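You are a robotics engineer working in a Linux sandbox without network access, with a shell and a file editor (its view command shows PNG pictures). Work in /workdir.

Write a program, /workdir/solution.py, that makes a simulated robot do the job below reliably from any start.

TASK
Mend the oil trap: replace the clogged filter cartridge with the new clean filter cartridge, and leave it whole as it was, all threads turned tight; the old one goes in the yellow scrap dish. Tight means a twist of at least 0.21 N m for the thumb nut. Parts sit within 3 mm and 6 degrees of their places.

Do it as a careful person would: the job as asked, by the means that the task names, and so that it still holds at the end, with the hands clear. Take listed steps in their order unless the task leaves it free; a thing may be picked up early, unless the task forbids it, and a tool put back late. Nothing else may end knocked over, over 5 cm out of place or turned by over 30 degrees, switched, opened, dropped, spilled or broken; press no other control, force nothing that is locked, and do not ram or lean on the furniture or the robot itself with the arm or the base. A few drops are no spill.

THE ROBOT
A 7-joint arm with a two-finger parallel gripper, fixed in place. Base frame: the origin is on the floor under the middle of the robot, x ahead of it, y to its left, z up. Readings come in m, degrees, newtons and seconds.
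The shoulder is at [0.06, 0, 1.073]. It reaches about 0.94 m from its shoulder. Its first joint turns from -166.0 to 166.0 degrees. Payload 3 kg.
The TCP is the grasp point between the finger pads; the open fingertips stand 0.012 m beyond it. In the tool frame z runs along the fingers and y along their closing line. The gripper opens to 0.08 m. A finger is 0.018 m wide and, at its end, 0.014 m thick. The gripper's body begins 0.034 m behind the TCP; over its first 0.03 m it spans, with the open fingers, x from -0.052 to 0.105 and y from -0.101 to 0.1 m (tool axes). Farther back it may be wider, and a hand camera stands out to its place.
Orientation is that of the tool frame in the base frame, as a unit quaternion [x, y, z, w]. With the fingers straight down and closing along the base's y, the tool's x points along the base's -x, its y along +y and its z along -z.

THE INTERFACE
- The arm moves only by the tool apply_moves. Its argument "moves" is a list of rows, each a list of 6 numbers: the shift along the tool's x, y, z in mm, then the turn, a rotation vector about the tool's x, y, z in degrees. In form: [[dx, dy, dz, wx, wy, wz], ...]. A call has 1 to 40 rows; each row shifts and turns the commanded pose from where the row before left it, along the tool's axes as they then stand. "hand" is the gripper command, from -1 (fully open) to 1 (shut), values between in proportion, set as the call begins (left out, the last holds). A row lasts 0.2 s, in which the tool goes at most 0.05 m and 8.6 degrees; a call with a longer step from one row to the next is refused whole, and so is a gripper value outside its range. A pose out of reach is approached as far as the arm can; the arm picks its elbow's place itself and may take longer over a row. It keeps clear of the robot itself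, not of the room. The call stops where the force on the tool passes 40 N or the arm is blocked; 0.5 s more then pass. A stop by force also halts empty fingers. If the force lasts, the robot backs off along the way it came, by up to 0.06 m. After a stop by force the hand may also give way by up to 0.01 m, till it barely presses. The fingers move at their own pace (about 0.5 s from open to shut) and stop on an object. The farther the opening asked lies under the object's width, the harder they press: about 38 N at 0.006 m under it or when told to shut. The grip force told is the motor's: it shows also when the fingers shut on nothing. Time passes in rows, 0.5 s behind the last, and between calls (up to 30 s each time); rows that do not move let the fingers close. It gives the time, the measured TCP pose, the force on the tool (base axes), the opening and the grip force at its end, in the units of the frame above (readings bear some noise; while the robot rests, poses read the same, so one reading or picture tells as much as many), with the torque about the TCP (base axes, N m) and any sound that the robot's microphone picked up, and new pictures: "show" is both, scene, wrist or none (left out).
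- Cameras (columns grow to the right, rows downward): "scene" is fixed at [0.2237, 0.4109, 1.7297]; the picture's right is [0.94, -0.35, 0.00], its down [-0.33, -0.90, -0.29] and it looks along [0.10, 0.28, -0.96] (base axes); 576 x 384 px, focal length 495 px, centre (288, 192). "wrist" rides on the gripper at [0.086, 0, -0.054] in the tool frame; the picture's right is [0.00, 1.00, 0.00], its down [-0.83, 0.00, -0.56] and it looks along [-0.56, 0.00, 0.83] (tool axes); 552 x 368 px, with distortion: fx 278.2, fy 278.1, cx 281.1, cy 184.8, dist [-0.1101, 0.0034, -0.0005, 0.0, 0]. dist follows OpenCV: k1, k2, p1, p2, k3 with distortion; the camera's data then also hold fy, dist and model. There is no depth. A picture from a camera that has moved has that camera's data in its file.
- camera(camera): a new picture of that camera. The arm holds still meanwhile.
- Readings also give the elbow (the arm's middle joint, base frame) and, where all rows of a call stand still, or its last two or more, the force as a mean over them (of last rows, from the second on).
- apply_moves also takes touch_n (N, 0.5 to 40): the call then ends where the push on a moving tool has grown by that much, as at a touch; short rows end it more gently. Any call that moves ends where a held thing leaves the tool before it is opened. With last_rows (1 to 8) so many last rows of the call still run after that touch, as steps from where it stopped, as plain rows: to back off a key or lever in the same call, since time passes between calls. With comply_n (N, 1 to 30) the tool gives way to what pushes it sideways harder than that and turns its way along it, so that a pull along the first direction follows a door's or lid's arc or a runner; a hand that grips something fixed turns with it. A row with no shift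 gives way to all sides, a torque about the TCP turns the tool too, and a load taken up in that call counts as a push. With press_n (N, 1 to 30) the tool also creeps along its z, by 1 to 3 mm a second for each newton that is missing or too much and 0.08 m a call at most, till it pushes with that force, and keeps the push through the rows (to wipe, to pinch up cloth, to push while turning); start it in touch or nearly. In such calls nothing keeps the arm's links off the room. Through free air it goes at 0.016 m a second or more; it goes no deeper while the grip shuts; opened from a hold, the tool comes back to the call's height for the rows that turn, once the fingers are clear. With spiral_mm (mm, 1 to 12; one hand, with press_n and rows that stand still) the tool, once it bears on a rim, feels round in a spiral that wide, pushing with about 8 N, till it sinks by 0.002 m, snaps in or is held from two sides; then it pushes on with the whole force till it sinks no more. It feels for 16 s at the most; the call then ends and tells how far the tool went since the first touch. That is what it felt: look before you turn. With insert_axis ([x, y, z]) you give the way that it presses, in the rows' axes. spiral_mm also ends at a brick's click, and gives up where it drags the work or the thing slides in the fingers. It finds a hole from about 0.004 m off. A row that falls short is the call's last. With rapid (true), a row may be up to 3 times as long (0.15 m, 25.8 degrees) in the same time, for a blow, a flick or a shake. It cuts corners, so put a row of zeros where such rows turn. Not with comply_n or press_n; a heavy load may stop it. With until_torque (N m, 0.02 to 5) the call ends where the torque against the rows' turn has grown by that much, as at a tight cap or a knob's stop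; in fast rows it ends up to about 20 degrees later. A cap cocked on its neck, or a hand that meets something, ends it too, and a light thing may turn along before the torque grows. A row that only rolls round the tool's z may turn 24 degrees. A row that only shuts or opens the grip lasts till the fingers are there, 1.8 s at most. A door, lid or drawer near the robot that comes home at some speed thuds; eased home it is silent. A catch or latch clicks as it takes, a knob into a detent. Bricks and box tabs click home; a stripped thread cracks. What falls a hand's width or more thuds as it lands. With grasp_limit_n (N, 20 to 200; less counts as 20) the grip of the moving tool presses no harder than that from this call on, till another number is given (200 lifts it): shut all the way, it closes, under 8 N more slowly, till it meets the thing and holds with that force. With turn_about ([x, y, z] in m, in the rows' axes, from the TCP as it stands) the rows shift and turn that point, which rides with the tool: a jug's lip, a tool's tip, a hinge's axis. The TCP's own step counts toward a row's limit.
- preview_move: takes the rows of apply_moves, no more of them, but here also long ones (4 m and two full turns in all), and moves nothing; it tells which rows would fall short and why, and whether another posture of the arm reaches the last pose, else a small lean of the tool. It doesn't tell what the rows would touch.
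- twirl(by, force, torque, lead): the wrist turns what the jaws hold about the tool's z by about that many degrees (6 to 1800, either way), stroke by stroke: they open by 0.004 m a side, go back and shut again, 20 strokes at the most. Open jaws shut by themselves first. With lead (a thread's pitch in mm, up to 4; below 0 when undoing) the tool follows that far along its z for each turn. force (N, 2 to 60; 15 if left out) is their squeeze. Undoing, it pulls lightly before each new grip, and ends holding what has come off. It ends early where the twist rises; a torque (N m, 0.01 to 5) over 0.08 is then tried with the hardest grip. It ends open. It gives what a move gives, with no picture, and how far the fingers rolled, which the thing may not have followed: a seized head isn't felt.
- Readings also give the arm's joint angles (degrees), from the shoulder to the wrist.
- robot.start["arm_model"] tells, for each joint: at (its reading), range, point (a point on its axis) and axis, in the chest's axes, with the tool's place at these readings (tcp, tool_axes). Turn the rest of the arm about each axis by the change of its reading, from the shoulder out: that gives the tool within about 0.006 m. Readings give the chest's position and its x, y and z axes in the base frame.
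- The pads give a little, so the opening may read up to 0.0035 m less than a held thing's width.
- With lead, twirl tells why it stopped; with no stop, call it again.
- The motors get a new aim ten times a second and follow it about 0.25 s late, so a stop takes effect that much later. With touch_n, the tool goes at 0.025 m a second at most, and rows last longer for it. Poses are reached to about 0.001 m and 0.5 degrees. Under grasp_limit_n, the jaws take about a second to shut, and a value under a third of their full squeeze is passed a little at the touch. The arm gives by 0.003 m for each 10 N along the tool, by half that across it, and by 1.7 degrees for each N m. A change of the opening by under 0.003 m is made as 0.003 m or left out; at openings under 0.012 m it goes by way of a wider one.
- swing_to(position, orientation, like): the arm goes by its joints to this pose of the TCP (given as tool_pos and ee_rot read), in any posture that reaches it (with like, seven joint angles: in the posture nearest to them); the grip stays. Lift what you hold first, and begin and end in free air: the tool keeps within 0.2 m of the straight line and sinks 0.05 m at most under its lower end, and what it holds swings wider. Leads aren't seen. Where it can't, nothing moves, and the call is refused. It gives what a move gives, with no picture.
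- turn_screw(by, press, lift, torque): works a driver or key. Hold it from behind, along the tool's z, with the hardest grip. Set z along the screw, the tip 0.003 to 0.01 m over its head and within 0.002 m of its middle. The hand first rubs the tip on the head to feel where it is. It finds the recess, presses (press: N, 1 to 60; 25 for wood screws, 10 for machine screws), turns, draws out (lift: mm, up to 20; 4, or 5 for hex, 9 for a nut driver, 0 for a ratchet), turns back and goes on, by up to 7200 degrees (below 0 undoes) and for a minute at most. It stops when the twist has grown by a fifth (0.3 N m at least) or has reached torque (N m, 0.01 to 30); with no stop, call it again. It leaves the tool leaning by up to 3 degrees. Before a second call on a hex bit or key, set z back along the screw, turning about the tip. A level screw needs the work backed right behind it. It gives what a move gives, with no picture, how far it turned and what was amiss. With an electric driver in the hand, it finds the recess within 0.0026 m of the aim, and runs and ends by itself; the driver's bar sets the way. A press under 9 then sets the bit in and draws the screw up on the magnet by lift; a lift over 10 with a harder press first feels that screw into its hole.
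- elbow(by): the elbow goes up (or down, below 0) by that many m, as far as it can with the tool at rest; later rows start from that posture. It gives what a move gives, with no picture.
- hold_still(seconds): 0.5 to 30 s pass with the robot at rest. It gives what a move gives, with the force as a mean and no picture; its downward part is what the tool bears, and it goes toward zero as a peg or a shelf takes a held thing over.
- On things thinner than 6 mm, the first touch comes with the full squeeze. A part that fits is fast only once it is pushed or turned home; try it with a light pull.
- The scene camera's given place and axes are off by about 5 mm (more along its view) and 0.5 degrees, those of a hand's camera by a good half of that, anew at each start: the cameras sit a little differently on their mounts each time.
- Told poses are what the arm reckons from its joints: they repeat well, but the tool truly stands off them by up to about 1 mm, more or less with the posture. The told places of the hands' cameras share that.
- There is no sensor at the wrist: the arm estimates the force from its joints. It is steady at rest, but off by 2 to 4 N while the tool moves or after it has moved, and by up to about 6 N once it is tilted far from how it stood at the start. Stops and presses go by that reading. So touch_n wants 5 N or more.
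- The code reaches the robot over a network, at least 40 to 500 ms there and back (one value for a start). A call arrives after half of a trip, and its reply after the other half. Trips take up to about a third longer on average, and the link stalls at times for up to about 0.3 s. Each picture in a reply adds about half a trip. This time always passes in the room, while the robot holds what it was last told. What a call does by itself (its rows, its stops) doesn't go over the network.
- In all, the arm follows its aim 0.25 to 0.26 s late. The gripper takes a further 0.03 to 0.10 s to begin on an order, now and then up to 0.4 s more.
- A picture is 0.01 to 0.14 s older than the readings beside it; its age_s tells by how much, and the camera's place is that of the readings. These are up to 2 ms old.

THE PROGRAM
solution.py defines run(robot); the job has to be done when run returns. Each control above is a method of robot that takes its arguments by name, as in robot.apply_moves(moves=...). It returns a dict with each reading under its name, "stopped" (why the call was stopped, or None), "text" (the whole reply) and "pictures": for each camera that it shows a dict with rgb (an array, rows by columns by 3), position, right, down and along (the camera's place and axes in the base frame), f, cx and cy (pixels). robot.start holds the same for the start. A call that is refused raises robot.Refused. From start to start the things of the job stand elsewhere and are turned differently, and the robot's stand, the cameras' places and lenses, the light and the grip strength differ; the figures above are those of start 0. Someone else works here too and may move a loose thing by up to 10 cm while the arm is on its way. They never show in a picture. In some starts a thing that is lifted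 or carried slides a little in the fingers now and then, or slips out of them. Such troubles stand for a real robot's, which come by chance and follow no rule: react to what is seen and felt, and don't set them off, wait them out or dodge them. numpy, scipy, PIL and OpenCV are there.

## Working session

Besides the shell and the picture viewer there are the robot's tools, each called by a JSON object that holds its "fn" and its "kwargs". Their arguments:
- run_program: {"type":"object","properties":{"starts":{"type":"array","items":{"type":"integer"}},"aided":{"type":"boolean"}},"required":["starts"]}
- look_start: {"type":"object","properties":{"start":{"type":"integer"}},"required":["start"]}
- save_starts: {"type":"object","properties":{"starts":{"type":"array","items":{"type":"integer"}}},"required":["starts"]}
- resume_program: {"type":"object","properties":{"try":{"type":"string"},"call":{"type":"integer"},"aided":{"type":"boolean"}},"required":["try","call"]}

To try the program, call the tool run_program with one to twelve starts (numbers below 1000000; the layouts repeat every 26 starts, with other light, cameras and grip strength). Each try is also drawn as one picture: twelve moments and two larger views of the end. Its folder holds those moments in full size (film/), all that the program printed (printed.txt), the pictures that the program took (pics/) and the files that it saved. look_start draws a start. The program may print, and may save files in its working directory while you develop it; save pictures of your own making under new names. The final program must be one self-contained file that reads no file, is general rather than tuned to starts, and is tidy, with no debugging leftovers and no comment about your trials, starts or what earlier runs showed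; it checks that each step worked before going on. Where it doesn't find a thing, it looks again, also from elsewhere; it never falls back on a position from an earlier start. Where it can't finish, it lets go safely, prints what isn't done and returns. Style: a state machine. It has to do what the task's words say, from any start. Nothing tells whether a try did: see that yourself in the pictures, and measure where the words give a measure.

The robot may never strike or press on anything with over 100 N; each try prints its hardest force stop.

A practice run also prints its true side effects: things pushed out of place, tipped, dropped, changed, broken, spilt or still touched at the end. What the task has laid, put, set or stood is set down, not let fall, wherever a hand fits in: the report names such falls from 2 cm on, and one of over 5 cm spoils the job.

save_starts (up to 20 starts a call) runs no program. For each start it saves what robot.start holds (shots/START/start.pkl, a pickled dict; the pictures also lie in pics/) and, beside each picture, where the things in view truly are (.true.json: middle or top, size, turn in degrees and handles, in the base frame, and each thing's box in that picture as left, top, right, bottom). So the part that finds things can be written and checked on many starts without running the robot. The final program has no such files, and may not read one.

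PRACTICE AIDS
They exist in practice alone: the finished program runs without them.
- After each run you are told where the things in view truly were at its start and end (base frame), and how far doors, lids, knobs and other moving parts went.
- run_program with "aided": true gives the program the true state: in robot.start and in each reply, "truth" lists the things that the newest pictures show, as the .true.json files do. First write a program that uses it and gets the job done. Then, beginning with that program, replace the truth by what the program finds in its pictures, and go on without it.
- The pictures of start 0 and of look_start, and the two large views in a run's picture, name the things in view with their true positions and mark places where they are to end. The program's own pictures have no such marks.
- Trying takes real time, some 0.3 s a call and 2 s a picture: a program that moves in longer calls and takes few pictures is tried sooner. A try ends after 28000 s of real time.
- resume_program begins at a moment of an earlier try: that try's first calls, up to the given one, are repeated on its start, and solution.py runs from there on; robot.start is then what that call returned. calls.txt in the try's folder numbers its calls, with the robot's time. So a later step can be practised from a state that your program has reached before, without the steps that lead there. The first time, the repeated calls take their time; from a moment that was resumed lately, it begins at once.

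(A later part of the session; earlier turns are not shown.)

```bash
cd /workdir && cat src/b_parts.py src/e_arm.py
```

```text
# ----------------------------------------------------------------- the things
# Each thing's frame stands in the middle of its foot; lengths are in metres.

def ramp(value, low, high):
    return np.clip((value - low) / (high - low), 0, 1)


def tones(rgb):
    """Brightness, blueness and greenness of colours."""
    red, green, blue = np.moveaxis(np.log(rgb + 6.0), -1, 0)
    return rgb[..., 1], blue - red, green - (red + blue) / 2


def slate(light, blue, green):
    return ramp(blue, -0.12, -0.02) * ramp(blue, 0.75, 0.6) * ramp(light, 165, 145) * ramp(light, 40, 55) \
        * ramp(np.abs(green), 0.12, 0.08)


def cobalt(light, blue, green):
    return ramp(blue, 0.1, 0.55) * ramp(light, 35, 50)


def yellow(light, blue, green):
    return ramp(green, 0.13, 0.22) * ramp(blue, -0.3, -0.5)


def pale(light, blue, green):
    return ramp(light, 85, 130) * ramp(blue, -0.5, -0.35) * ramp(np.abs(green), 0.12, 0.07)


def charcoal(light, blue, green):
    return ramp(light, 150, 120) * ramp(blue, 0.2, 0.05) * ramp(blue, -0.55, -0.4) * ramp(np.abs(green), 0.14, 0.08)


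def ashen(light, blue, green):
    return ramp(light, 15, 30) * ramp(blue, 0.2, 0.08) * ramp(blue, -0.6, -0.45) * ramp(np.abs(green), 0.13, 0.08)


def smoky(light, blue, green):
    return ramp(blue, -0.45, -0.3) * ramp(blue, 0.6, 0.5) * ramp(light, 150, 130) * ramp(light, 30, 45) \
        * ramp(green, -0.08, 0.03)


def brown(light, blue, green):
    return ramp(blue, -0.1, -0.3) * ramp(green, 0.2, 0.13)


def mint(light, blue, green):
    return ramp(green, 0.06, 0.1) * ramp(blue, -0.55, -0.45)


def ring(radius, z, spacing=0.002, at=(0, 0)):
    return Solid(z, z, radius=radius, at=at).rim(z, spacing)


def patch(half_x, half_y, z, count=(4, 3)):
    return [(x, y, z) for x in np.linspace(-half_x, half_x, count[0]) for y in np.linspace(-half_y, half_y, count[1])]


BOARD_TOP = 0.728
BOARD_THICKNESS = 0.008
STUD_SPACING = 0.056
STUD_TOP = 0.117
BLOCK_TOP = 0.0344
RECESS_FLOOR = 0.027
BAR_SEAT = 0.093
NUT_SEAT = 0.105
THREAD_LENGTH = 0.007
THREAD_PITCH = 0.00125
DISH_FLOOR = 0.004
FINGERTIP = 0.012


def board_shape():
    slab = Solid(-BOARD_THICKNESS, 0, (0.25, 0.155))
    return Shape([slab], [slab.rim(0, 0.01)], spots=patch(0.235, 0.14, 0, (9, 6)), paint=slate)


def leaflet_shape():
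    """The leaflet leans back from its foot, behind the board; the board's y points away from the robot."""
    return Shape([Solid(0, top, (0.25, 0.01), at=(0, y)) for y, top in ((0.01, 0.04), (0.035, 0.11), (0.065, 0.26))])


def base_shape():
    block = Solid(0, BLOCK_TOP, (0.078, 0.046))
    barbs = Solid(0.01, 0.026, (0.101, 0.007))
    studs = [Solid(BLOCK_TOP, STUD_TOP, radius=0.004, at=(side * STUD_SPACING, 0)) for side in (-1, 1)]
    lines = [block.rim(BLOCK_TOP, 0.003), block.rim(0, 0.006), ring(0.0305, BLOCK_TOP, 0.004)]
    return Shape([block, barbs, *studs], lines, spots=patch(0.06, 0.037, BLOCK_TOP, (4, 2)), paint=pale, crisp=0.75)


def bar_shape():
    bar = Solid(0, 0.012, (0.071, 0.013))
    holes = [ring(0.0058, 0.012, 0.0015, (side * STUD_SPACING, 0)) for side in (-1, 1)]
    return Shape([bar], [bar.rim(0.012, 0.002), bar.rim(0, 0.003), *holes], spots=patch(0.035, 0.007, 0.012, (5, 2)),
                 paint=cobalt)


def nut_shape():
    head, hub = Solid(0.005, 0.015, radius=0.0141), Solid(0, 0.005, radius=0.008)
    lines = [head.rim(0.015, 0.0015), head.rim(0.005, 0.002), ring(0.0045, 0.015, 0.001), ring(0.0045, 0, 0.001)]
    return Shape([head, hub], lines, [head], ring(0.009, 0.015, 0.008)[0], charcoal, crisp=0.58)


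def cartridge_shape(paint):
    caps = [Solid(0, 0.0033, radius=0.0189), Solid(0.0467, 0.05, radius=0.0189)]
    pleats = Solid(0.0033, 0.0467, radius=0.0183)
    lines = [ring(0.0189, z) for z in (0, 0.0467, 0.05)] + [ring(0.0073, z) for z in (0, 0.05)]
    spots = np.vstack([ring(0.011, z, 0.02)[0] for z in (0.012, 0.03, 0.046)])
    return Shape([*caps, pleats], lines, [pleats], spots, paint, crisp=0.6)


def bowl_shape():
    wall, crown = Solid(0, 0.0615, radius=0.029), Solid(0.0615, 0.066, radius=0.0255)
    lines = [wall.rim(0, 0.002), wall.rim(wall.top, 0.002), crown.rim(crown.top, 0.002)]
    spots = np.vstack([ring(0.018, z, 0.02)[0] for z in (0.015, 0.035, 0.055)])
    return Shape([wall, crown], lines, [wall], spots, smoky, glass=True, crisp=0.36)


def dish_shape():
    tray = Solid(0, 0.024, (0.032, 0.047), 0.018)
    return Shape([tray], [tray.rim(0.024, 0.004)], spots=patch(0.025, 0.04, 0.016), paint=yellow)


def finger_solids(opening):
    """Each finger steps outward from its pad toward the gripper's body."""
    steps = ((-0.005, FINGERTIP, 0, 0.0137), (-0.012, -0.005, 0.009, 0.0195), (-0.019, -0.012, 0.012, 0.024),
             (-0.034, -0.019, 0.004, 0.027))
    return [Solid(foot, top, (0.009, (far - near) / 2), at=(0, side * (opening + near + far) / 2))
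            for side in (-1, 1) for foot, top, near, far in steps]


@cache
def hand_shape(opening):
    body = Solid(-0.11, -0.035, (0.018, 0.09), 0.01)
    plug = Solid(-0.11, -0.05, (0.012, 0.017), at=(-0.04, 0))
    camera = Solid(-0.11, -0.05, (0.038, 0.016), at=(0.067, 0))
    wrist = Solid(-0.25, -0.11, radius=0.06)
    return Shape([*finger_solids(opening), body, plug, camera, wrist])


BOARD, BASE, BAR, NUT, BOWL, DISH = board_shape(), base_shape(), bar_shape(), nut_shape(), bowl_shape(), dish_shape()
CLEAN, CLOGGED, LEAFLET = cartridge_shape(ashen), cartridge_shape(brown), leaflet_shape()
WRIST = Shape([Solid(-0.055, 0.125, radius=0.043)])  # the housing at the forearm's end
PEG = Shape([Solid(0, 0.006, radius=0.012, at=(0.162, -0.07))])  # in the board's frame


# ------------------------------------------------------------------- the arm

SHOULDER = np.array([0.06, 0.0, 1.073])
UPPER_ARM, FOREARM, FOREARM_CRANK = 0.327, 0.393, 12.0
WRIST_BACK, WRIST_ASIDE = 0.207, 0.088  # where the wrist is, behind the fingers and beside their axis
DOWN = np.diag([-1.0, 1.0, -1.0])
STILL = [0.0] * 6
ROW_UNITS = np.array([1000, 1000, 1000, 1, 1, 1])
FULL_OPENING = 0.08
ROLL_RANGE = (-90, 180)  # headings that the last joint can hold, counted from the arm's own bearing
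# Postures: the tool's place (outward and up from the shoulder), and the angles of shoulder, elbow and wrist.
PLAIN = (0.52, 0.0), (-8, 128, 60)
FOLDED = (0.096, 0.332), (-60, 110, 130)


class Trouble(Exception):
    """A step did not work out."""


def tool_axes(heading, pitch=0.0):
    """The tool pointing down with its camera looking along a heading; pitch raises the camera."""
    return turn("z", heading) @ DOWN @ turn("y", pitch)


def azimuth(point):
    return bearing(point - SHOULDER)


def radius(points):
    return length((points - SHOULDER)[..., :2])


def heading_of(tool):
    return bearing(tool[:3, 1]) - 90


def roll_of(tool):
    middle = np.mean(ROLL_RANGE)
    return middle + wrap(heading_of(tool) - azimuth(tool[:3, 3]) - middle)


def span_to(tool):
    """The way from the shoulder to the wrist, along the tool's axis and across it."""
    shoulder = carry(inverse(tool), SHOULDER)
    return np.array([-shoulder[2] - WRIST_BACK, length(shoulder[:2]) - WRIST_ASIDE])


def overreach(tool):
    """How far a pose of the tool lies beyond the stretched arm."""
    return length(span_to(tool)) - 0.712


def forearm_dip(tool):
    """Degrees between the forearm and the way from the shoulder to the wrist."""
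    span = length(span_to(tool))
    return np.degrees(np.arccos(min(1, (FOREARM ** 2 + span ** 2 - UPPER_ARM ** 2) / (2 * FOREARM * span))))


def backbend(tool):
    """Degrees by which the hand is bent outward from the forearm."""
    return forearm_dip(tool) - bearing(span_to(tool))


def wrist_for(tool):
    """Roughly the pose of the wrist joint while the elbow is up; its z is the joint's axis."""
    wrist = tool @ frame(-WRIST_BACK * UP)
    for _ in range(2):
        rise = bearing((radius(wrist[:3, 3]), wrist[2, 3] - SHOULDER[2]))
        forearm = turn("yz", (forearm_dip(tool) + FOREARM_CRANK - rise, azimuth(wrist[:3, 3])))[:, 0]
        wrist = tool @ upright(0, 0, -WRIST_BACK, bearing(forearm @ tool[:3, :3])) \
            @ frame((-WRIST_ASIDE, 0, 0), turn("x", 90))
    return wrist


def drawn_in(tool):
    """The pose itself, or the next one toward the robot that is in reach."""
    return frame(-max(0, overreach(tool)) * 1.1 * turn("z", azimuth(tool[:3, 3]))[:, 0]) @ tool


def in_reach(tool):
    return overreach(tool) <= 0 and backbend(tool) < 12 and lean(tool) > 114 \
        and ROLL_RANGE[0] <= roll_of(tool) <= ROLL_RANGE[1]


def row_between(pose, other):
    return (step_between(pose, other) * ROW_UNITS).tolist()


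def rows_between(start, goal, step):
    """Rows along a straight line, turning the way round that the last joint allows."""
    begin, end = (azimuth(pose[:3, 3]) + roll_of(pose) for pose in (start, goal))
    end = begin + wrap(end - begin) if close_by(start, goal, np.inf, 20) else end
    tilt = turn("z", -begin) @ start[:3, :3]
    swing = Rotation.from_matrix(tilt.T @ turn("z", -end) @ goal[:3, :3]).as_rotvec(degrees=True)
    shift = (goal - start)[:3, 3]
    count = int(max(length(shift) / step, (abs(end - begin) + length(swing)) / 8)) + 1
    poses = [frame(start[:3, 3] + share * shift, turn("z", begin + share * (end - begin)) @ tilt)
             @ nudge(np.r_[0, 0, 0, share * swing]) for share in np.arange(1, count) / count]
    poses = [start, *(map(drawn_in, poses) if step > 0.01 else poses), goal]
    return [row_between(*pair) for pair in zip(poses, poses[1:])]


class Arm:
    """The moves of the arm and the gripper; aim is the commanded pose and pose the measured one."""

    def __init__(self, robot):
        self.robot = robot
        self.note(robot.start)
        self.aim = self.pose
        self.cramped = False  # whether its posture, or something at its links, has kept the arm from a pose

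    def note(self, reading):
        self.reading = reading
        self.pose = frame(reading["tool_pos"], Rotation.from_quat(reading["ee_rot"]).as_matrix())
        self.width = reading["width"]
        last_joint = reading["joint angles"][-1]
        self.roll = wrap(roll_of(self.pose) + last_joint) - last_joint

    def send(self, rows, **options):
        """Runs the rows; tells whether none of them was stopped."""
        for first in range(0, len(rows), 40):
            self.note(self.robot.apply_moves(moves=rows[first:first + 40], **options))
            self.cramped |= any(words in self.reading["text"] for words in ("out of reach", "blocked", "leant on"))
            if self.reading["stopped"] or "press_n" in options:
                self.aim = self.pose
                return not self.reading["stopped"]
        for row in rows:
            self.aim = self.aim @ nudge(row / ROW_UNITS)
        return True

    def rows_through(self, poses, step):
        """Rows from the aim through the poses, with a pause at each corner."""
        rows = []
        for start, goal in zip([self.aim, *poses], poses):
            rows += [STILL] * 2 * bool(rows) + rows_between(start, goal, step)
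        return rows

    def trim(self):
        """The arm follows its aim with some play; in free air, half of the difference is taken for drift."""
        self.aim = blend(self.aim, self.pose, 0.5)

    def go(self, *poses, step=0.035):
        """Goes through free air."""
        free = self.send(self.rows_through(poses, step))
        if free and not close_by(self.pose, poses[-1], 0.0015, 1):
            self.aim = self.pose
            free = self.send(self.rows_through(poses[-1:], 0.01))
        if not free or not close_by(self.pose, poses[-1], 0.004, 3):
            self.aim = self.pose
            raise Trouble(f"the arm did not get where it was sent ({self.reading['stopped'] or 'out of reach'})")
        self.cramped = False
        self.trim()

    def swing(self, way, posture):
        """Goes by the joints into a posture that points along a bearing; tells whether there was a way."""
        (out, up), (shoulder, elbow, wrist) = posture
        roll = np.clip(roll_of(self.pose), 0, 90)
        axes = Rotation.from_matrix(turn("z", way + roll - heading_of(self.pose)) @ self.pose[:3, :3])
        try:
            self.note(self.robot.swing_to(position=(SHOULDER + turn("z", way) @ (out, 0, up)).tolist(),
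                                          orientation=axes.as_quat().tolist(),
                                          like=[way, shoulder, 0, elbow, 0, wrist, -roll]))
        except self.robot.Refused:
            return False
        self.aim = self.pose
        return True

    def straighten(self, way):
        """Swings the arm from a high pose into its plain posture, pointing along a bearing. Where the camera's
        mast bars the way, the arm folds up over its shoulder to get past it."""
        self.cramped = False
        if not self.swing(way, PLAIN) \
                and any(self.swing(azimuth(self.pose[:3, 3]) + aside, FOLDED) for aside in (0, 25, -25)):
            self.swing(way, PLAIN)

    def feel(self, goal, force=7, slow=0.0):
        """Goes until something is touched, the last stretch slowly; tells whether it was."""
        for _ in range(3):
            shift = (self.aim - goal)[:3, 3]
            near = frame(shift * min(1.0, slow / max(length(shift), 1e-9))) @ goal
            if not self.send(rows_between(self.aim, near, 0.005) + rows_between(near, goal, 0.002), touch_n=force):
                return True
            if close_by(self.pose, goal, 0.006):
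                self.trim()
                return False
            self.aim = self.pose
        return True

    def fingers(self, opening, squeeze=200, then=()):
        """Sets the opening, waits for the fingers, and then runs the rows."""
        return self.send([STILL, *then], hand=max(-1, 1 - 2 * opening / FULL_OPENING), grasp_limit_n=squeeze)

    def rolling(self, degrees, rise=0.0):
        """Rows that turn the tool about its own axis, anticlockwise from above, and raise it."""
        count = int(abs(degrees) / 24.001) + 1
        return [[0.0, 0.0, float(-rise * 1000 / count), 0.0, 0.0, float(-degrees / count)]] * count
```

```bash
cd /workdir && cat src/g_eyes.py; cat dev/chain6.py
```

```text
# ------------------------------------------------------------------ the eyes

SURROUNDINGS = Solid(0, 0, (0.39, 0.21), at=(0, -0.025))  # where things are looked for, in the board's frame
ROLLING_ROOM = 0.05  # a thing that has fallen is looked for so much farther out
SEARCH_STEP = 2.5  # px between the poses that a search tries
WIDE_STEP = 0.004  # the least distance between them in a wide search
TUMBLE_STEP = 0.005  # and the distance between them in a search through all attitudes
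BOARD_BRIGHTNESS = (80, 120)  # grey levels of the board for which the paints are made
# Shares of a shape's crisp support: no need to look further; more than chance gives a free fit; enough to go by.
SURE, PLAIN_TO_SEE, FOUND = 0.85, 0.78, 0.6


class Eyes:
    """Finds the things in the cameras' pictures and notes their poses."""

    def __init__(self, robot, arm, bench):
        self.robot, self.arm, self.bench = robot, arm, bench
        self.corrections = {"scene": np.eye(4), "wrist": np.eye(4)}  # of the cameras' told places
        self.gains = {"scene": 1.0, "wrist": 1.0}
        self.depth_doubt = 0.006  # of the hand's camera, until it is calibrated

    def view(self, camera="wrist"):
        view = View(self.robot.camera(camera=camera)["pictures"][camera])
        view.pose = view.pose @ self.corrections[camera]
        view.gain = self.gains[camera] = self.gain_for(view) or self.gains[camera]
        return view

    def gain_for(self, view):
        """The gain that gives the board its usual brightness; None where too little of it shows."""
        if self.bench.board.pose is None:
            return None
        pixels = view.project(carry(self.bench.board.pose, BOARD.spots))
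        if view.covers(pixels).sum() < 16:
            return None
        light = np.percentile(view.sample(pixels[None, view.covers(pixels)])[..., 1], 40) + 1
        return float(np.clip(light, *BOARD_BRIGHTNESS) / light)

    def blockers(self, view, thing):
        """What may stand between a camera and a thing: the other things, and the hand or its fingers."""
        rides = close_by(view.pose, self.arm.pose, 0.15, np.inf)
        hand = Shape(finger_solids(self.arm.width)) if rides else hand_shape(FULL_OPENING)
        return [(hand, self.arm.pose), *self.bench.others(thing)]

    def best(self, view, thing, poses, spread, axes=np.eye(3), wary=False):
        """Support, as a share of a crisp one, and pose of the best fit that begins at one of the poses."""
        fits, shape = [(0.0, None)], self.bench.whole(thing)
        for pose in poses:
            yaws = not shape.round or shape.lies(pose)
            support, pose = settle(view, shape, pose, np.multiply(spread, (1, 1, 1, 1, 1, yaws)), axes,
                                   self.blockers(view, thing))
            if wary and thing.shape in (CLEAN, CLOGGED, BOWL):
                support *= view.stands_out(shape, inverse(view.pose) @ pose[None])[0]
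            fits.append((support, pose))
        support, pose = max(fits, key=lambda pair: pair[0])
        return support / shape.crisp, pose

    def match_board(self, view):
        ray = view.pose[:3, 2]
        centre = view.pose[:3, 3] + ray * (BOARD_TOP - view.pose[2, 3]) / ray[2]
        rough = likeliest(view, BOARD, grid(centre, 0.6, 0.02), yawed(range(0, 180, 6)), 5, 0.07, False)
        poses = [pose for near in rough for pose in likeliest(
            view, BOARD, grid(near[:3, 3], 0.04, 0.004), yawed(range(-10, 11), near[:3, :3]), 1)]
        return self.best(view, self.bench.board, poses, (0.01, 0.01, 0, 0, 0, 3))

    def find_board(self, view):
        fits = []
        for gain in (1.0, 0.6, 1.6):
            view.gain = gain
            fits.append(self.match_board(view))
        support, pose = max(fits, key=lambda pair: pair[0])
        if support < FOUND:
            return False
        self.bench.board.put(pose if pose[:3, 1] @ (pose[:3, 3] - SHOULDER) > 0 else pose @ upright(0, 0, 0, 180))
        view.gain = self.gain_for(view) or 1.0
        self.bench.mat_views.append(view)
        return True

    def stances(self, view, thing, centre, step, swing):
        """For each way in which a thing can rest: its attitudes, and how high its middle then is."""
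        shape = thing.shape
        if not shape.round:
            turns = np.arange(-swing, swing, np.degrees(step / shape.span))
            turns += 0 if thing.pose is None else bearing(thing.pose[:3, 0])
            on_edge = thing.fallen or thing.pose is not None and thing.lying
            return [(yawed(turns), shape.middle[2])] + [(yawed(turns - 90, LYING), shape.half_width)] * bool(on_edge)
        stances = [(yawed([0]), shape.middle[2])]
        if shape is NUT and thing.fallen:
            stances.append((yawed([0], tilted(180)), shape.middle[2]))
        if shape in (CLEAN, CLOGGED) or shape is BOWL and (thing.fallen or thing.lying):
            turns = bearing(view.pose[:3, 3] - centre) + np.arange(-90, 90, np.degrees(step / shape.middle[2]))
            stances.append((yawed(turns, LYING), shape.half_width))
        return stances

    def search(self, view, thing, centre, reach, swing=90):
        """Support and pose of the best match for a thing at rest within reach of a point."""
        bench, shape, wide = self.bench, self.bench.whole(thing), reach > 0.05
        fine = SEARCH_STEP * length(view.pose[:3, 3] - centre) / view.focal[0]
        step = max(fine, WIDE_STEP * wide)
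        points = grid(centre, reach, step)
        points[:, 2] = bench.floor(points, thing)
        points = points[SURROUNDINGS.beside(carry(inverse(bench.board.pose), points)) < ROLLING_ROOM * thing.fallen]
        nesting = [bench.dish, *bench.nuts * (thing is bench.bowl)]
        others = [other for other in bench.things if other.pose is not None and other not in nesting
                  and other.holder is not self.arm and not other.is_part_of(thing)]
        hand, tool = self.blockers(view, thing)[0]
        into = inverse(tool)
        points = points[~(hand.hides(carry(into, points + shape.middle), carry(into, view.pose[:3, 3]), 0.005) & wide)]
        for other in others * (thing is not bench.trap):
            middles, eye = (carry(inverse(other.pose), point) for point in (points + shape.middle, view.pose[:3, 3]))
            points = points[(other.shape.distance(middles) > 0.005) & ~(other.shape.hides(middles, eye) & wide)]
        doubt = self.depth_doubt * (fine < 0.003)
        points = np.vstack([points + UP * height for height in np.unique(np.arange(-2, 3) * doubt * (not wide))])
        coarse = view.shrunk(fine / step)
        poses = [self.same_way(thing, pose) for attitudes, height in self.stances(view, thing, centre, step, swing)
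                 for pose in likeliest(coarse, shape, points + UP * height, attitudes @ frame(-shape.middle),
                                       *((12, shape.span / 4) if wide else (4,)))
                 if all(gap(shape, pose, other.shape, other.pose) > -0.004 for other in others)]
        return self.best(view, thing, poses, (0.005, 0.005, doubt, 0, 0, 5), wary=wide)

    def grounded(self, view, thing, pose):
        """A pose that its fit has taken across the board's edge goes along the line of sight to the floor there."""
        middle = carry(pose, thing.shape.middle)
        rise, sight = self.bench.floor(middle, thing) - underside(thing.shape, pose), view.pose[:3, 3] - middle
        return frame(sight * rise / sight[2]) @ pose if abs(abs(rise) - BOARD_THICKNESS) < 0.001 else pose

    def match(self, view, thing, centre=None, reach=0.13):
        """Support and pose of a thing where it was or, unless it is plainly there, round about. One view is too
        little to find a tumbled thing anew."""
        fits = [(0.0, None)]
        if thing.pose is not None:
            starts = [frame(shift) @ thing.pose for shift in grid(0, 0.003 * thing.shape.glass, 0.002)]
            height, tilt = (0.001, 1.5) if thing.askew else (self.depth_doubt, 0)
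            fits.append(self.best(view, thing, starts, (0.003, 0.003, height, tilt, tilt, 2)))
            if thing.tumbled:
                return fits[-1]
            if fits[-1][0] < SURE or self.depth_doubt:
                fits.append(self.search(view, thing, thing.middle, 0.02, 8))
        if max(support for support, _ in fits) < (FOUND if thing.shape.glass else SURE):
            fits.append(self.search(view, thing, thing.middle if centre is None else centre, reach))
        support, pose = max(fits, key=lambda pair: pair[0])
        return support, self.grounded(view, thing, pose) if support and thing is not self.bench.trap else pose

    def spot(self, view, thing, centre=None, reach=0.13):
        """Notes where a thing shows, and gives the support; 0 where it does not show."""
        support, pose = self.match(view, thing, centre, reach)
        if support < FOUND or thing.is_ruled_out(pose):
            return 0.0
        thing.put(pose)
        return support

    def perches(self, thing, centre, reach):
        """The points within reach at which a thing's middle can be while it touches the bench or another thing."""
        points = grid(centre, reach, TUMBLE_STEP)
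        points[:, 2] = self.bench.floor(points)
        points = np.vstack([points + UP * height for height in np.arange(0, STUD_TOP + BAR.height, TUMBLE_STEP)])
        room = points[:, 2] - self.bench.floor(points)
        for shape, pose in self.bench.others(thing):
            room = np.minimum(room, np.maximum(shape.distance(carry(inverse(pose), points)), 0.01 * (shape is DISH)))
        return points[(room > 0.004) & (room < np.hypot(thing.shape.span, thing.shape.middle[2]) + TUMBLE_STEP)]

    def spot_tumbled(self, looks, thing, centre, reach):
        """Notes where a fallen thing shows, in whatever attitude, from views on different sides of a point. Gives
        the support; 0 where it does not show."""
        shape = thing.shape
        starts = likeliest_tumbled([view.shrunk(0.7) for view, _ in looks], shape, self.perches(thing, centre, reach))
        starts += [pose for view, _ in looks for support, pose in [self.search(view, thing, centre, reach)] if support]
        fits = [settle_in(looks, shape, start) for start in starts]
        for support, pose in sorted(fits, key=lambda pair: -pair[0]):
            if support >= FOUND * shape.crisp and self.bench.could_be(thing, pose) and not thing.is_ruled_out(pose):
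                thing.put(self.same_way(thing, pose))
                self.bench.bed(thing)
                return support / shape.crisp
        return 0.0

    def same_way(self, thing, pose):
        """Only a nut shows which end is its top. Other things stand upright unless they are known not to; if they
        lie, it is the end that it was, or the end that points away from where they have toppled."""
        if thing.shape is NUT:
            return pose
        origin = next(place for place in (thing.fallen_at, thing.pose, self.bench.board.pose) if place is not None)
        if thing.shape.lies(pose):
            top = origin[:3, 2] if lean(origin) > 45 else carry(pose, thing.shape.middle) - origin[:3, 3]
        else:
            top = -UP if lean(origin) > 170 else UP
        return pose if pose[:3, 2] @ top > 0 else thing.shape.flipped(pose)

    def see_held(self, view, thing):
        """Notes how a thing sits in the fingers. Its weight may have drawn it down; that it has been knocked askew
        is believed only where nothing else fits."""
        if thing.shape.glass:
            return
        tool, spread = self.arm.pose, (0.0005, 0.0005, 0.0015, 0.3, 0.5, 0.3)
        sunk = np.outer(np.arange(-0.002, 0.018, 0.001), -tool[2, :3] * (1, 0, 1))
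        askew = np.array([*product(np.arange(-0.012, 0.0121, 0.001), [0], np.arange(-0.006, 0.018, 0.001))])
        support, pose = self.best(view, thing, [thing.pose], spread, tool[:3, :3])
        for shifts, angles, least in ((sunk, [0], FOUND), (askew, range(-24, 25, 2), SURE)):
            if shifts is sunk or support < SURE:
                stances = [tool @ frame(axes=turn("y", angle)) @ thing.local for angle in angles]
                starts = likeliest(view, thing.shape, shifts @ tool[:3, :3].T, stances, 3, 0.002)
                other_support, other_pose = self.best(view, thing, starts, spread, tool[:3, :3])
                if other_support > max(least, support + 0.08):
                    support, pose = other_support, other_pose
        if support >= FOUND:
            thing.put(pose, self.arm)

    def see_seated(self, view, part):
        """Whether a part shows where it is thought to sit on the trap."""
        support, pose = self.best(view, part, [part.pose], (0.001, 0.001, 0.001, 0, 0, 1))
        return support >= FOUND and close_by(pose, part.pose, 0.003)

    def see_fallen_in(self, view, part):
        """Whether a fallen part shows on its seat or caught a little above it; notes where."""
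        trap = self.bench.trap
        seat = trap.pose @ part.seat
        starts = [raised(seat, height) for height in np.arange(0, 0.02, 0.0035)]
        support, pose = self.best(view, part, starts, (0.002, 0.002, 0.002, 0, 0, 1))
        if support < FOUND or length((pose - seat)[:2, 3]) > 0.006:
            return False
        part.put(pose, trap)
        return True

    def gauge(self, looks, nut):
        """Where a nut is on its stud, from views on different sides of it; None if it does not show."""
        def placed(view):
            return lambda x: inverse(view.pose) @ frame(x) @ nut.pose

        sightings = [Sighting(view, NUT, placed(view), [(shape, inverse(view.pose) @ pose) for shape, pose in blockers])
                     for view, blockers in looks]
        fits = []
        for start in 0.0025 * np.vstack([np.zeros(3), np.eye(3), -np.eye(3)]):
            shift = fit(sightings, [0.003] * 3, (6, 4, 2, 2), start)
            fits.append((np.mean([sighting.support(shift) for sighting in sightings]), shift))
        support, shift = max(fits, key=lambda pair: pair[0])
        return frame(shift) @ nut.pose if support >= FOUND * NUT.crisp else None

    def calibrate(self, looks):
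        """Finds how the hand's camera really sits, from views of the trap and where each of them puts it."""
        trap = self.bench.trap
        slopes = np.vstack([np.hstack([-view.pose[:3, :3], np.eye(3)[:, :2]]) for view, _ in looks])
        rough = np.linalg.lstsq(slopes, np.concatenate([pose[:3, 3] - UP * BOARD_TOP for _, pose in looks]), None)[0]
        start = upright(*rough[3:], BOARD_TOP, bearing(trap.pose[:3, 0]))

        def block(x):
            return start @ upright(x[6], x[7], 0, x[8])

        def placed(view):
            return lambda x: inverse(view.pose @ nudge(x[:6])) @ block(x)

        sightings = [Sighting(view, self.bench.whole(trap), placed(view)) for view, _ in looks]
        x = fit(sightings, [0.005] * 3 + [0.3] * 3 + [0.003, 0.003, 2], (8, 6, 4, 3, 2, 2), np.r_[rough[:3], [0] * 6])
        if min(sighting.support(x) for sighting in sightings) < FOUND * BASE.crisp:
            return False
        self.corrections["wrist"] = self.corrections["wrist"] @ nudge(x[:6])
        self.depth_doubt = 0.0
        trap.put(block(x))
        for view, _ in looks:
            view.pose = view.pose @ nudge(x[:6])
            self.bench.mat_views.append(view)
        return True

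    def align_scene(self, shift):
        """Moves the scene camera, and what it has found, by its error."""
        view = self.bench.mat_views[0]
        self.corrections["scene"] = self.corrections["scene"] @ frame(view.pose[:3, :3].T @ shift)
        view.pose = frame(shift) @ view.pose
        for thing in (self.bench.board, self.bench.dish, self.bench.clean):
            if thing.pose is not None:
                thing.put(frame(shift) @ thing.pose)
"planner-level: the standing cartridge is moved by someone. chain6.py STATE n"
__name__='x'
exec(open('/workdir/dev/chain.py').read())
def firsts(name):
    fs=sorted(f for f in glob.glob(f'/workdir/runs/0[6-9]*/st_*_{name}.pkl') if f==min(glob.glob(os.path.dirname(f)+f'/st_*_{name}.pkl')) and not any(r<f for r in glob.glob(os.path.dirname(f)+'/st_*RECOVER.pkl')) and os.path.exists(os.path.dirname(f)+'/st_000_SURVEY.pkl'))
    return {int(f.split('/')[-2].split('start')[1])%26:f for f in fs if f.split('/')[-2][:3]!='060'}
def ld(f): return st(f.split('/')[-2],os.path.basename(f)[3:-4])
def moved(b,th,P,rng):
    for _ in range(200):
        q=frame(rng.uniform(.03,.1)*turn('z',rng.uniform(0,360))[:,0])@P; d=b.inside(b.board,carry(q,th.shape.skin))
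        if (d.min()>0 if underside(th.shape,P)>.724 else d.max()<0 and d.min()>-.09) and all(gap(th.shape,q,*o)>0.004 for o in b.others(th)+b.fixtures(b.trap)): return q
    return P
if sys.argv[0].endswith('chain6.py'):
  by=firsts(sys.argv[1]); tot={}
  for lay in sorted(by):
    J=ld(by[lay]); b=J.bench; th=b.clean; P=th.pose; rng=np.random.default_rng(lay); out={}
    if sys.argv[1]=='READY_CARTRIDGE' and b.handy(th): continue
    r0=radius(th.middle); ly=th.lying
    for i in range(int(sys.argv[2])):
        th.put(moved(b,th,P,rng))
        if next(b.grips(th),None) is not None: k='ok'
        elif next(b.grips(th,60),None) is not None: k='steep'
        else:
            T=b.trap.pose; b.trap.put(frame((5,5,0))); k='trap' if next(b.grips(th,60),None) is not None else 'far' if radius(th.middle)>0.87 else 'other'; b.trap.put(T)
        out.setdefault(k,[]).append(int(radius(th.middle)*1e3)); tot[k]=tot.get(k,0)+1
    print(lay,'%.3f'%r0,'lying'*int(ly),{k:len(v) if k=='ok' else sorted(v) for k,v in out.items()},flush=True)
  print(tot)
```

```bash
cd /workdir && cat dev/chain.py | head -60; cat dev/r.py | head -80; W=200 dev/lg 089_start542 0 30
```

```text
"planner-level MC of the whole recovery chain: chain.py part n layouts.."
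exec(open('/workdir/dev/r.py').read())
def states(name='FIT_CLEAN'):
    out={}
    for f in sorted(glob.glob(f'/workdir/runs/0[4-7]*/st_*_{name}.pkl'),reverse=True):
        run=f.split('/')[-2]
        if glob.glob(f'/workdir/runs/{run}/st_*RECOVER.pkl') and not run.startswith('070_start312'):
            if min(glob.glob(f'/workdir/runs/{run}/st_*RECOVER.pkl'))<f: continue
        f=min(glob.glob(f'/workdir/runs/{run}/st_*_{name}.pkl'))
        out.setdefault(int(run.split('start')[1])%26,(run,os.path.basename(f)[3:-4]))
    return out
class Mock(Handling):
    line=''
    def pick(self,thing,grips=None):
        if self.held is thing: return
        g=next(iter((grips or (lambda:self.bench.grips(thing)))()),None)
        if g is None: raise Trouble('X')
        self.arm.pose=g; thing.put(thing.pose,self.arm)
        if not thing.awry: thing.fallen_at=None
        self.arm.pose=self.hover(g)
    def set_down(self,thing,goals,target=None):
        ways=((goal,tool) for goal in goals() for tool in self.bench.holds(thing,thing.local,goal,roll_of(self.arm.pose))[:1])
        goal,tool=next(ways,(None,None))
        if goal is None: raise Trouble('P')
        self.line+='%d>'%round(lean(goal)); p=thing.shape.levelled(goal); thing.put(p); thing.put(raised(p,self.bench.floor(thing.middle)-underside(thing.shape,p)))
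    def seek(self,thing): pass
    def drag(self,thing):
        w=self.bench.way_out(thing)
        if w is None: raise Trouble('R' if radius(thing.middle)>0.8 else 'X')
        thing.put(w[1]); self.line+='d>'
    def tip_over(self,thing):
        thing.put(self.bench.push_over(thing)[2]); self.line+='t>'
def trial(J,th,pose):
    b,H=J.bench,J.handling; H.__class__=Mock; H.line=''
    saved=[(t,t.holder,t.local,t.fallen_at) for t in b.things]; tool=H.arm.pose
    th.put(pose); th.fallen_at=pose
    try: H.fetch(th,b.dish_places if th is b.clogged else lambda:[b.trap.pose@th.seat]); r='ok'
    except Trouble as e: r=str(e)
    for t,h,l,f in saved: t.holder,t.local,t.fallen_at=h,l,f
    H.arm.pose=tool
    return H.line,r
def fallen_pose(b,th,origin,rng,spread=0.05):
    sh=th.shape
    while True:
        c=origin[:3,3]+rng.exponential(spread)*turn('z',rng.uniform(0,360))[:,0]; c[2]=b.floor(c)+sh.span
        q=frame(c,turn('z',rng.uniform(0,360))@LYING)@frame(-sh.middle)
        if any(gap(sh,q,*o)<-0.001 for o in b.others(th)+[(BOARD,b.board.pose)]+b.fixtures(b.trap)) or SURROUNDINGS.beside(carry(inverse(b.board.pose),c))>0: continue
        return q
def load(lay,part):
    J=st(*states()[lay]); b=J.bench
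    for t in b.things:
        if not hasattr(t,'fallen_at'): t.fallen_at=None
    if part=='bowl': b.clean.holder,b.clean.local=b.trap,b.clean.seat
    return J,b,getattr(b,part)
if __name__=='__main__':
    part,n=sys.argv[1],int(sys.argv[2]); stats={}
    for lay in (list(map(int,sys.argv[3:])) or sorted(states())):
        J,b,th=load(lay,part); rng=np.random.default_rng(lay); out=[]; t0=time.time()
        for i in range(n):
            l,r=trial(J,th,fallen_pose(b,th,th.pose,rng)); out.append(l+r); stats[r]=stats.get(r,0)+1
"offline replay: J,v = at('020_start3', 18)"
import sys,os,subprocess; sys.path.insert(0,'/workdir/dev')
import pickle,glob,json,time,numpy as np,cv2
src=''.join(open(f).read() for f in sorted(glob.glob('/workdir/src/*.py')))+open('/workdir/dev/hooks.py').read()
exec(compile(src,'prog','exec'),globals())
print=_print
np.set_printoptions(precision=2,suppress=True,linewidth=200)
class FakeRobot:
    start=dict(tool_pos=[0,0,1],ee_rot=[0,1,0,0],width=0.08); start['joint angles']=[0]*7
    class Refused(Exception): pass
def at(run,n):
    d=f'/workdir/runs/{run}'; s=pickle.load(open(f'{d}/v_{n:03d}.pkl','rb')); J=Dev.job=Job(FakeRobot()); restore(J,s,d); Dev.truth=s['truth']
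    vs=[r[0] for r in raw(run) if r[1]=="camera"]; f=sorted(glob.glob(f"{d}/pics/*.json"),key=lambda f:int(os.path.basename(f).split("_")[0]))[vs.index(n)-len(vs)]
    P=json.load(open(f)); P['rgb']=cv2.imread(f[:-4]+'png')[:,:,::-1]
    v=View(P); v.raw=P['rgb']; v.told=v.pose.copy(); v.pose=v.pose@J.eyes.corrections[s['camera']]; v.truth=s['truth']
    return J,v
def views(run): return sorted(int(os.path.basename(f)[2:-4]) for f in glob.glob(f'/workdir/runs/{run}/v_*.pkl'))
def true_pose(thing):
    ts=[t for t in Dev.truth if t['name']==TRUE[thing.name]]
    if not ts: return None
    t=min(ts,key=lambda t:length(thing.middle-t.get('centre',t.get('top'))))
    return upright(*(np.array(t['centre'])-thing.shape.middle),t['yaw'])
def draw(sightings,x,scale=3,im=None):
    v=sightings[0].view
    if im is None: im=cv2.resize(v.raw[:,:,::-1].copy(),None,fx=scale,fy=scale,interpolation=cv2.INTER_CUBIC)
    for s in sightings:
        m=s.misfit(x); px=s.view.pixels(carry(s.placed(x),s.points))
        for p,e,t in zip(px,m,s.trust):
            cv2.circle(im,tuple(int(round(c*16)) for c in (p+0.5)*scale-0.5),16,(0,255,0) if abs(e)<0.7 and t>0.4 else (0,255,255) if abs(e)<1.5 and t>0.2 else (0,0,255),-1,cv2.LINE_AA,4)
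    return im
def overlay(v,shape,pose,bl=(),scale=3,im=None):
    I=inverse(v.pose); s=Sighting(v,shape,lambda x:I@pose,[(a,I@b) for a,b in bl]); s.measure(0,2)
    return draw([s],0,scale,im=im)
def cut(im,v,p,r=70,scale=3):
    c=np.clip(v.project(np.array(p)),r,[v.rgb.shape[1]-r,v.rgb.shape[0]-r]).astype(int)
    return im[(c[1]-r)*scale:(c[1]+r)*scale,(c[0]-r)*scale:(c[0]+r)*scale]
def sheet(ims,cols,out='/tmp/a.png'):
    H=max(i.shape[0] for i in ims);W=max(i.shape[1] for i in ims)
    ims=[np.pad(i,((0,H-i.shape[0]),(0,W-i.shape[1]),(0,0))) for i in ims]
    while len(ims)%cols: ims.append(ims[0]*0)
    cv2.imwrite(out,np.vstack([np.hstack(ims[i:i+cols]) for i in range(0,len(ims),cols)]))
@cache
def raw(run):
    f=open(f'/workdir/runs/{run}/raw.pk','rb'); out=[]
    while True:
        try: out.append(pickle.load(f))
        except EOFError: return out
def st(run,name):
    d=f'/workdir/runs/{run}'; s=pickle.load(open(glob.glob(f'{d}/st_{name}*.pkl')[0],'rb')); J=Dev.job=Job(FakeRobot()); restore(J,s,d); Dev.truth=s['truth']; return J
[0 0] ===== SURVEY
[2 1] spot oil trap 0.81 [1.0, 1.0, 1.0, 0.81] err [-7.5 -4.7 -0.5] dyaw 0.0
[2 1] spot scrap dish 1.05 [1.05] err [-7.7 -5.5 0. ] tilt 0.0/None dyaw 0.1
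[2 1] spot clean cartridge 1.22 [1.22] err [-7.3 -4.1 -0. ]
[2 1] ===== CALIBRATE
[8 18] spot oil trap 0.98 [0.12, 0.98] err [-3.1 1.8 -2.7] dyaw -0.2
[10 22] spot oil trap 0.98 [0.24, 0.98] err [-1.5 -3.4 -2.5] dyaw -0.2
[12 28] spot oil trap 0.91 [0.22, 0.91] err [ 2.2 0. -2.6] dyaw -0.3
[12 28] calibrate True [-2.03, 2.57, -0.59, -0.12, -0.08, 0.16] err [-0.8 -0.5 -0.5] dyaw -0.4
[12 28] ===== READY_CARTRIDGE
[14 35] spot clean cartridge 1.33 [1.33] err [ 0.6 0.1 -0. ]
[17 39] spot clean cartridge 1.53 [1.53] err [-0.6 -0.2 -0. ]
[19 46] !! TRUE clean cartridge at rest [-66.4 1.2 0. 0. ] [0.545, 0.681, 0.753] 0 -133.0
[20 46] PRINT Trying to stand the clean cartridge within reach: the hand cannot get at the clean cartridge.
[20 46] ===== RECOVER
[21 55] ===== READY_CARTRIDGE
[24 58] spot clean cartridge 1.25 [0.0, 0.21, 0.98, 1.25] err [ 0.6 0.6 -0. ]
[27 66] spot clean cartridge 1.48 [1.48] err [ 0.1 -0.3 -0. ]
```

```bash
cd /workdir && ls runs/089_start542 runs/089_start539 | head -80
```

```text
runs/089_start539:
calls.txt
film
film.png
log.txt
mat.pkl
pics
printed.txt
raw.pk
solution.py
st_000_SURVEY.pkl
st_002_CALIBRATE.pkl
st_013_READY_CARTRIDGE.pkl
st_021_RECOVER.pkl
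st_022_READY_CARTRIDGE.pkl
st_024_RECOVER.pkl
st_025_READY_CARTRIDGE.pkl
st_027_RECOVER.pkl
st_028_READY_CARTRIDGE.pkl
st_030_RECOVER.pkl
st_031_READY_CARTRIDGE.pkl
st_033_RECOVER.pkl
st_034_READY_CARTRIDGE.pkl
st_036_RECOVER.pkl
st_037_READY_CARTRIDGE.pkl
st_039_RECOVER.pkl
st_040_READY_CARTRIDGE.pkl
st_042_GIVE_UP.pkl
v_002.pkl
v_008.pkl
v_011.pkl
v_013.pkl
v_015.pkl
v_018.pkl
v_021.pkl
v_024.pkl
v_027.pkl
v_030.pkl
v_033.pkl
v_036.pkl
v_039.pkl
v_042.pkl

runs/089_start542:
calls.txt
film
film.png
log.txt
mat.pkl
pics
printed.txt
raw.pk
solution.py
st_000_SURVEY.pkl
st_002_CALIBRATE.pkl
st_012_READY_CARTRIDGE.pkl
st_020_RECOVER.pkl
st_021_READY_CARTRIDGE.pkl
st_064_RECOVER.pkl
st_084_RECOVER.pkl
st_110_RECOVER.pkl
st_135_RECOVER.pkl
st_160_RECOVER.pkl
st_183_RECOVER.pkl
st_202_GIVE_UP.pkl
v_002.pkl
v_008.pkl
v_010.pkl
v_012.pkl
v_014.pkl
v_017.pkl
v_020.pkl
v_024.pkl
v_027.pkl
v_032.pkl
v_036.pkl
v_041.pkl
v_044.pkl
v_046.pkl
v_048.pkl
```

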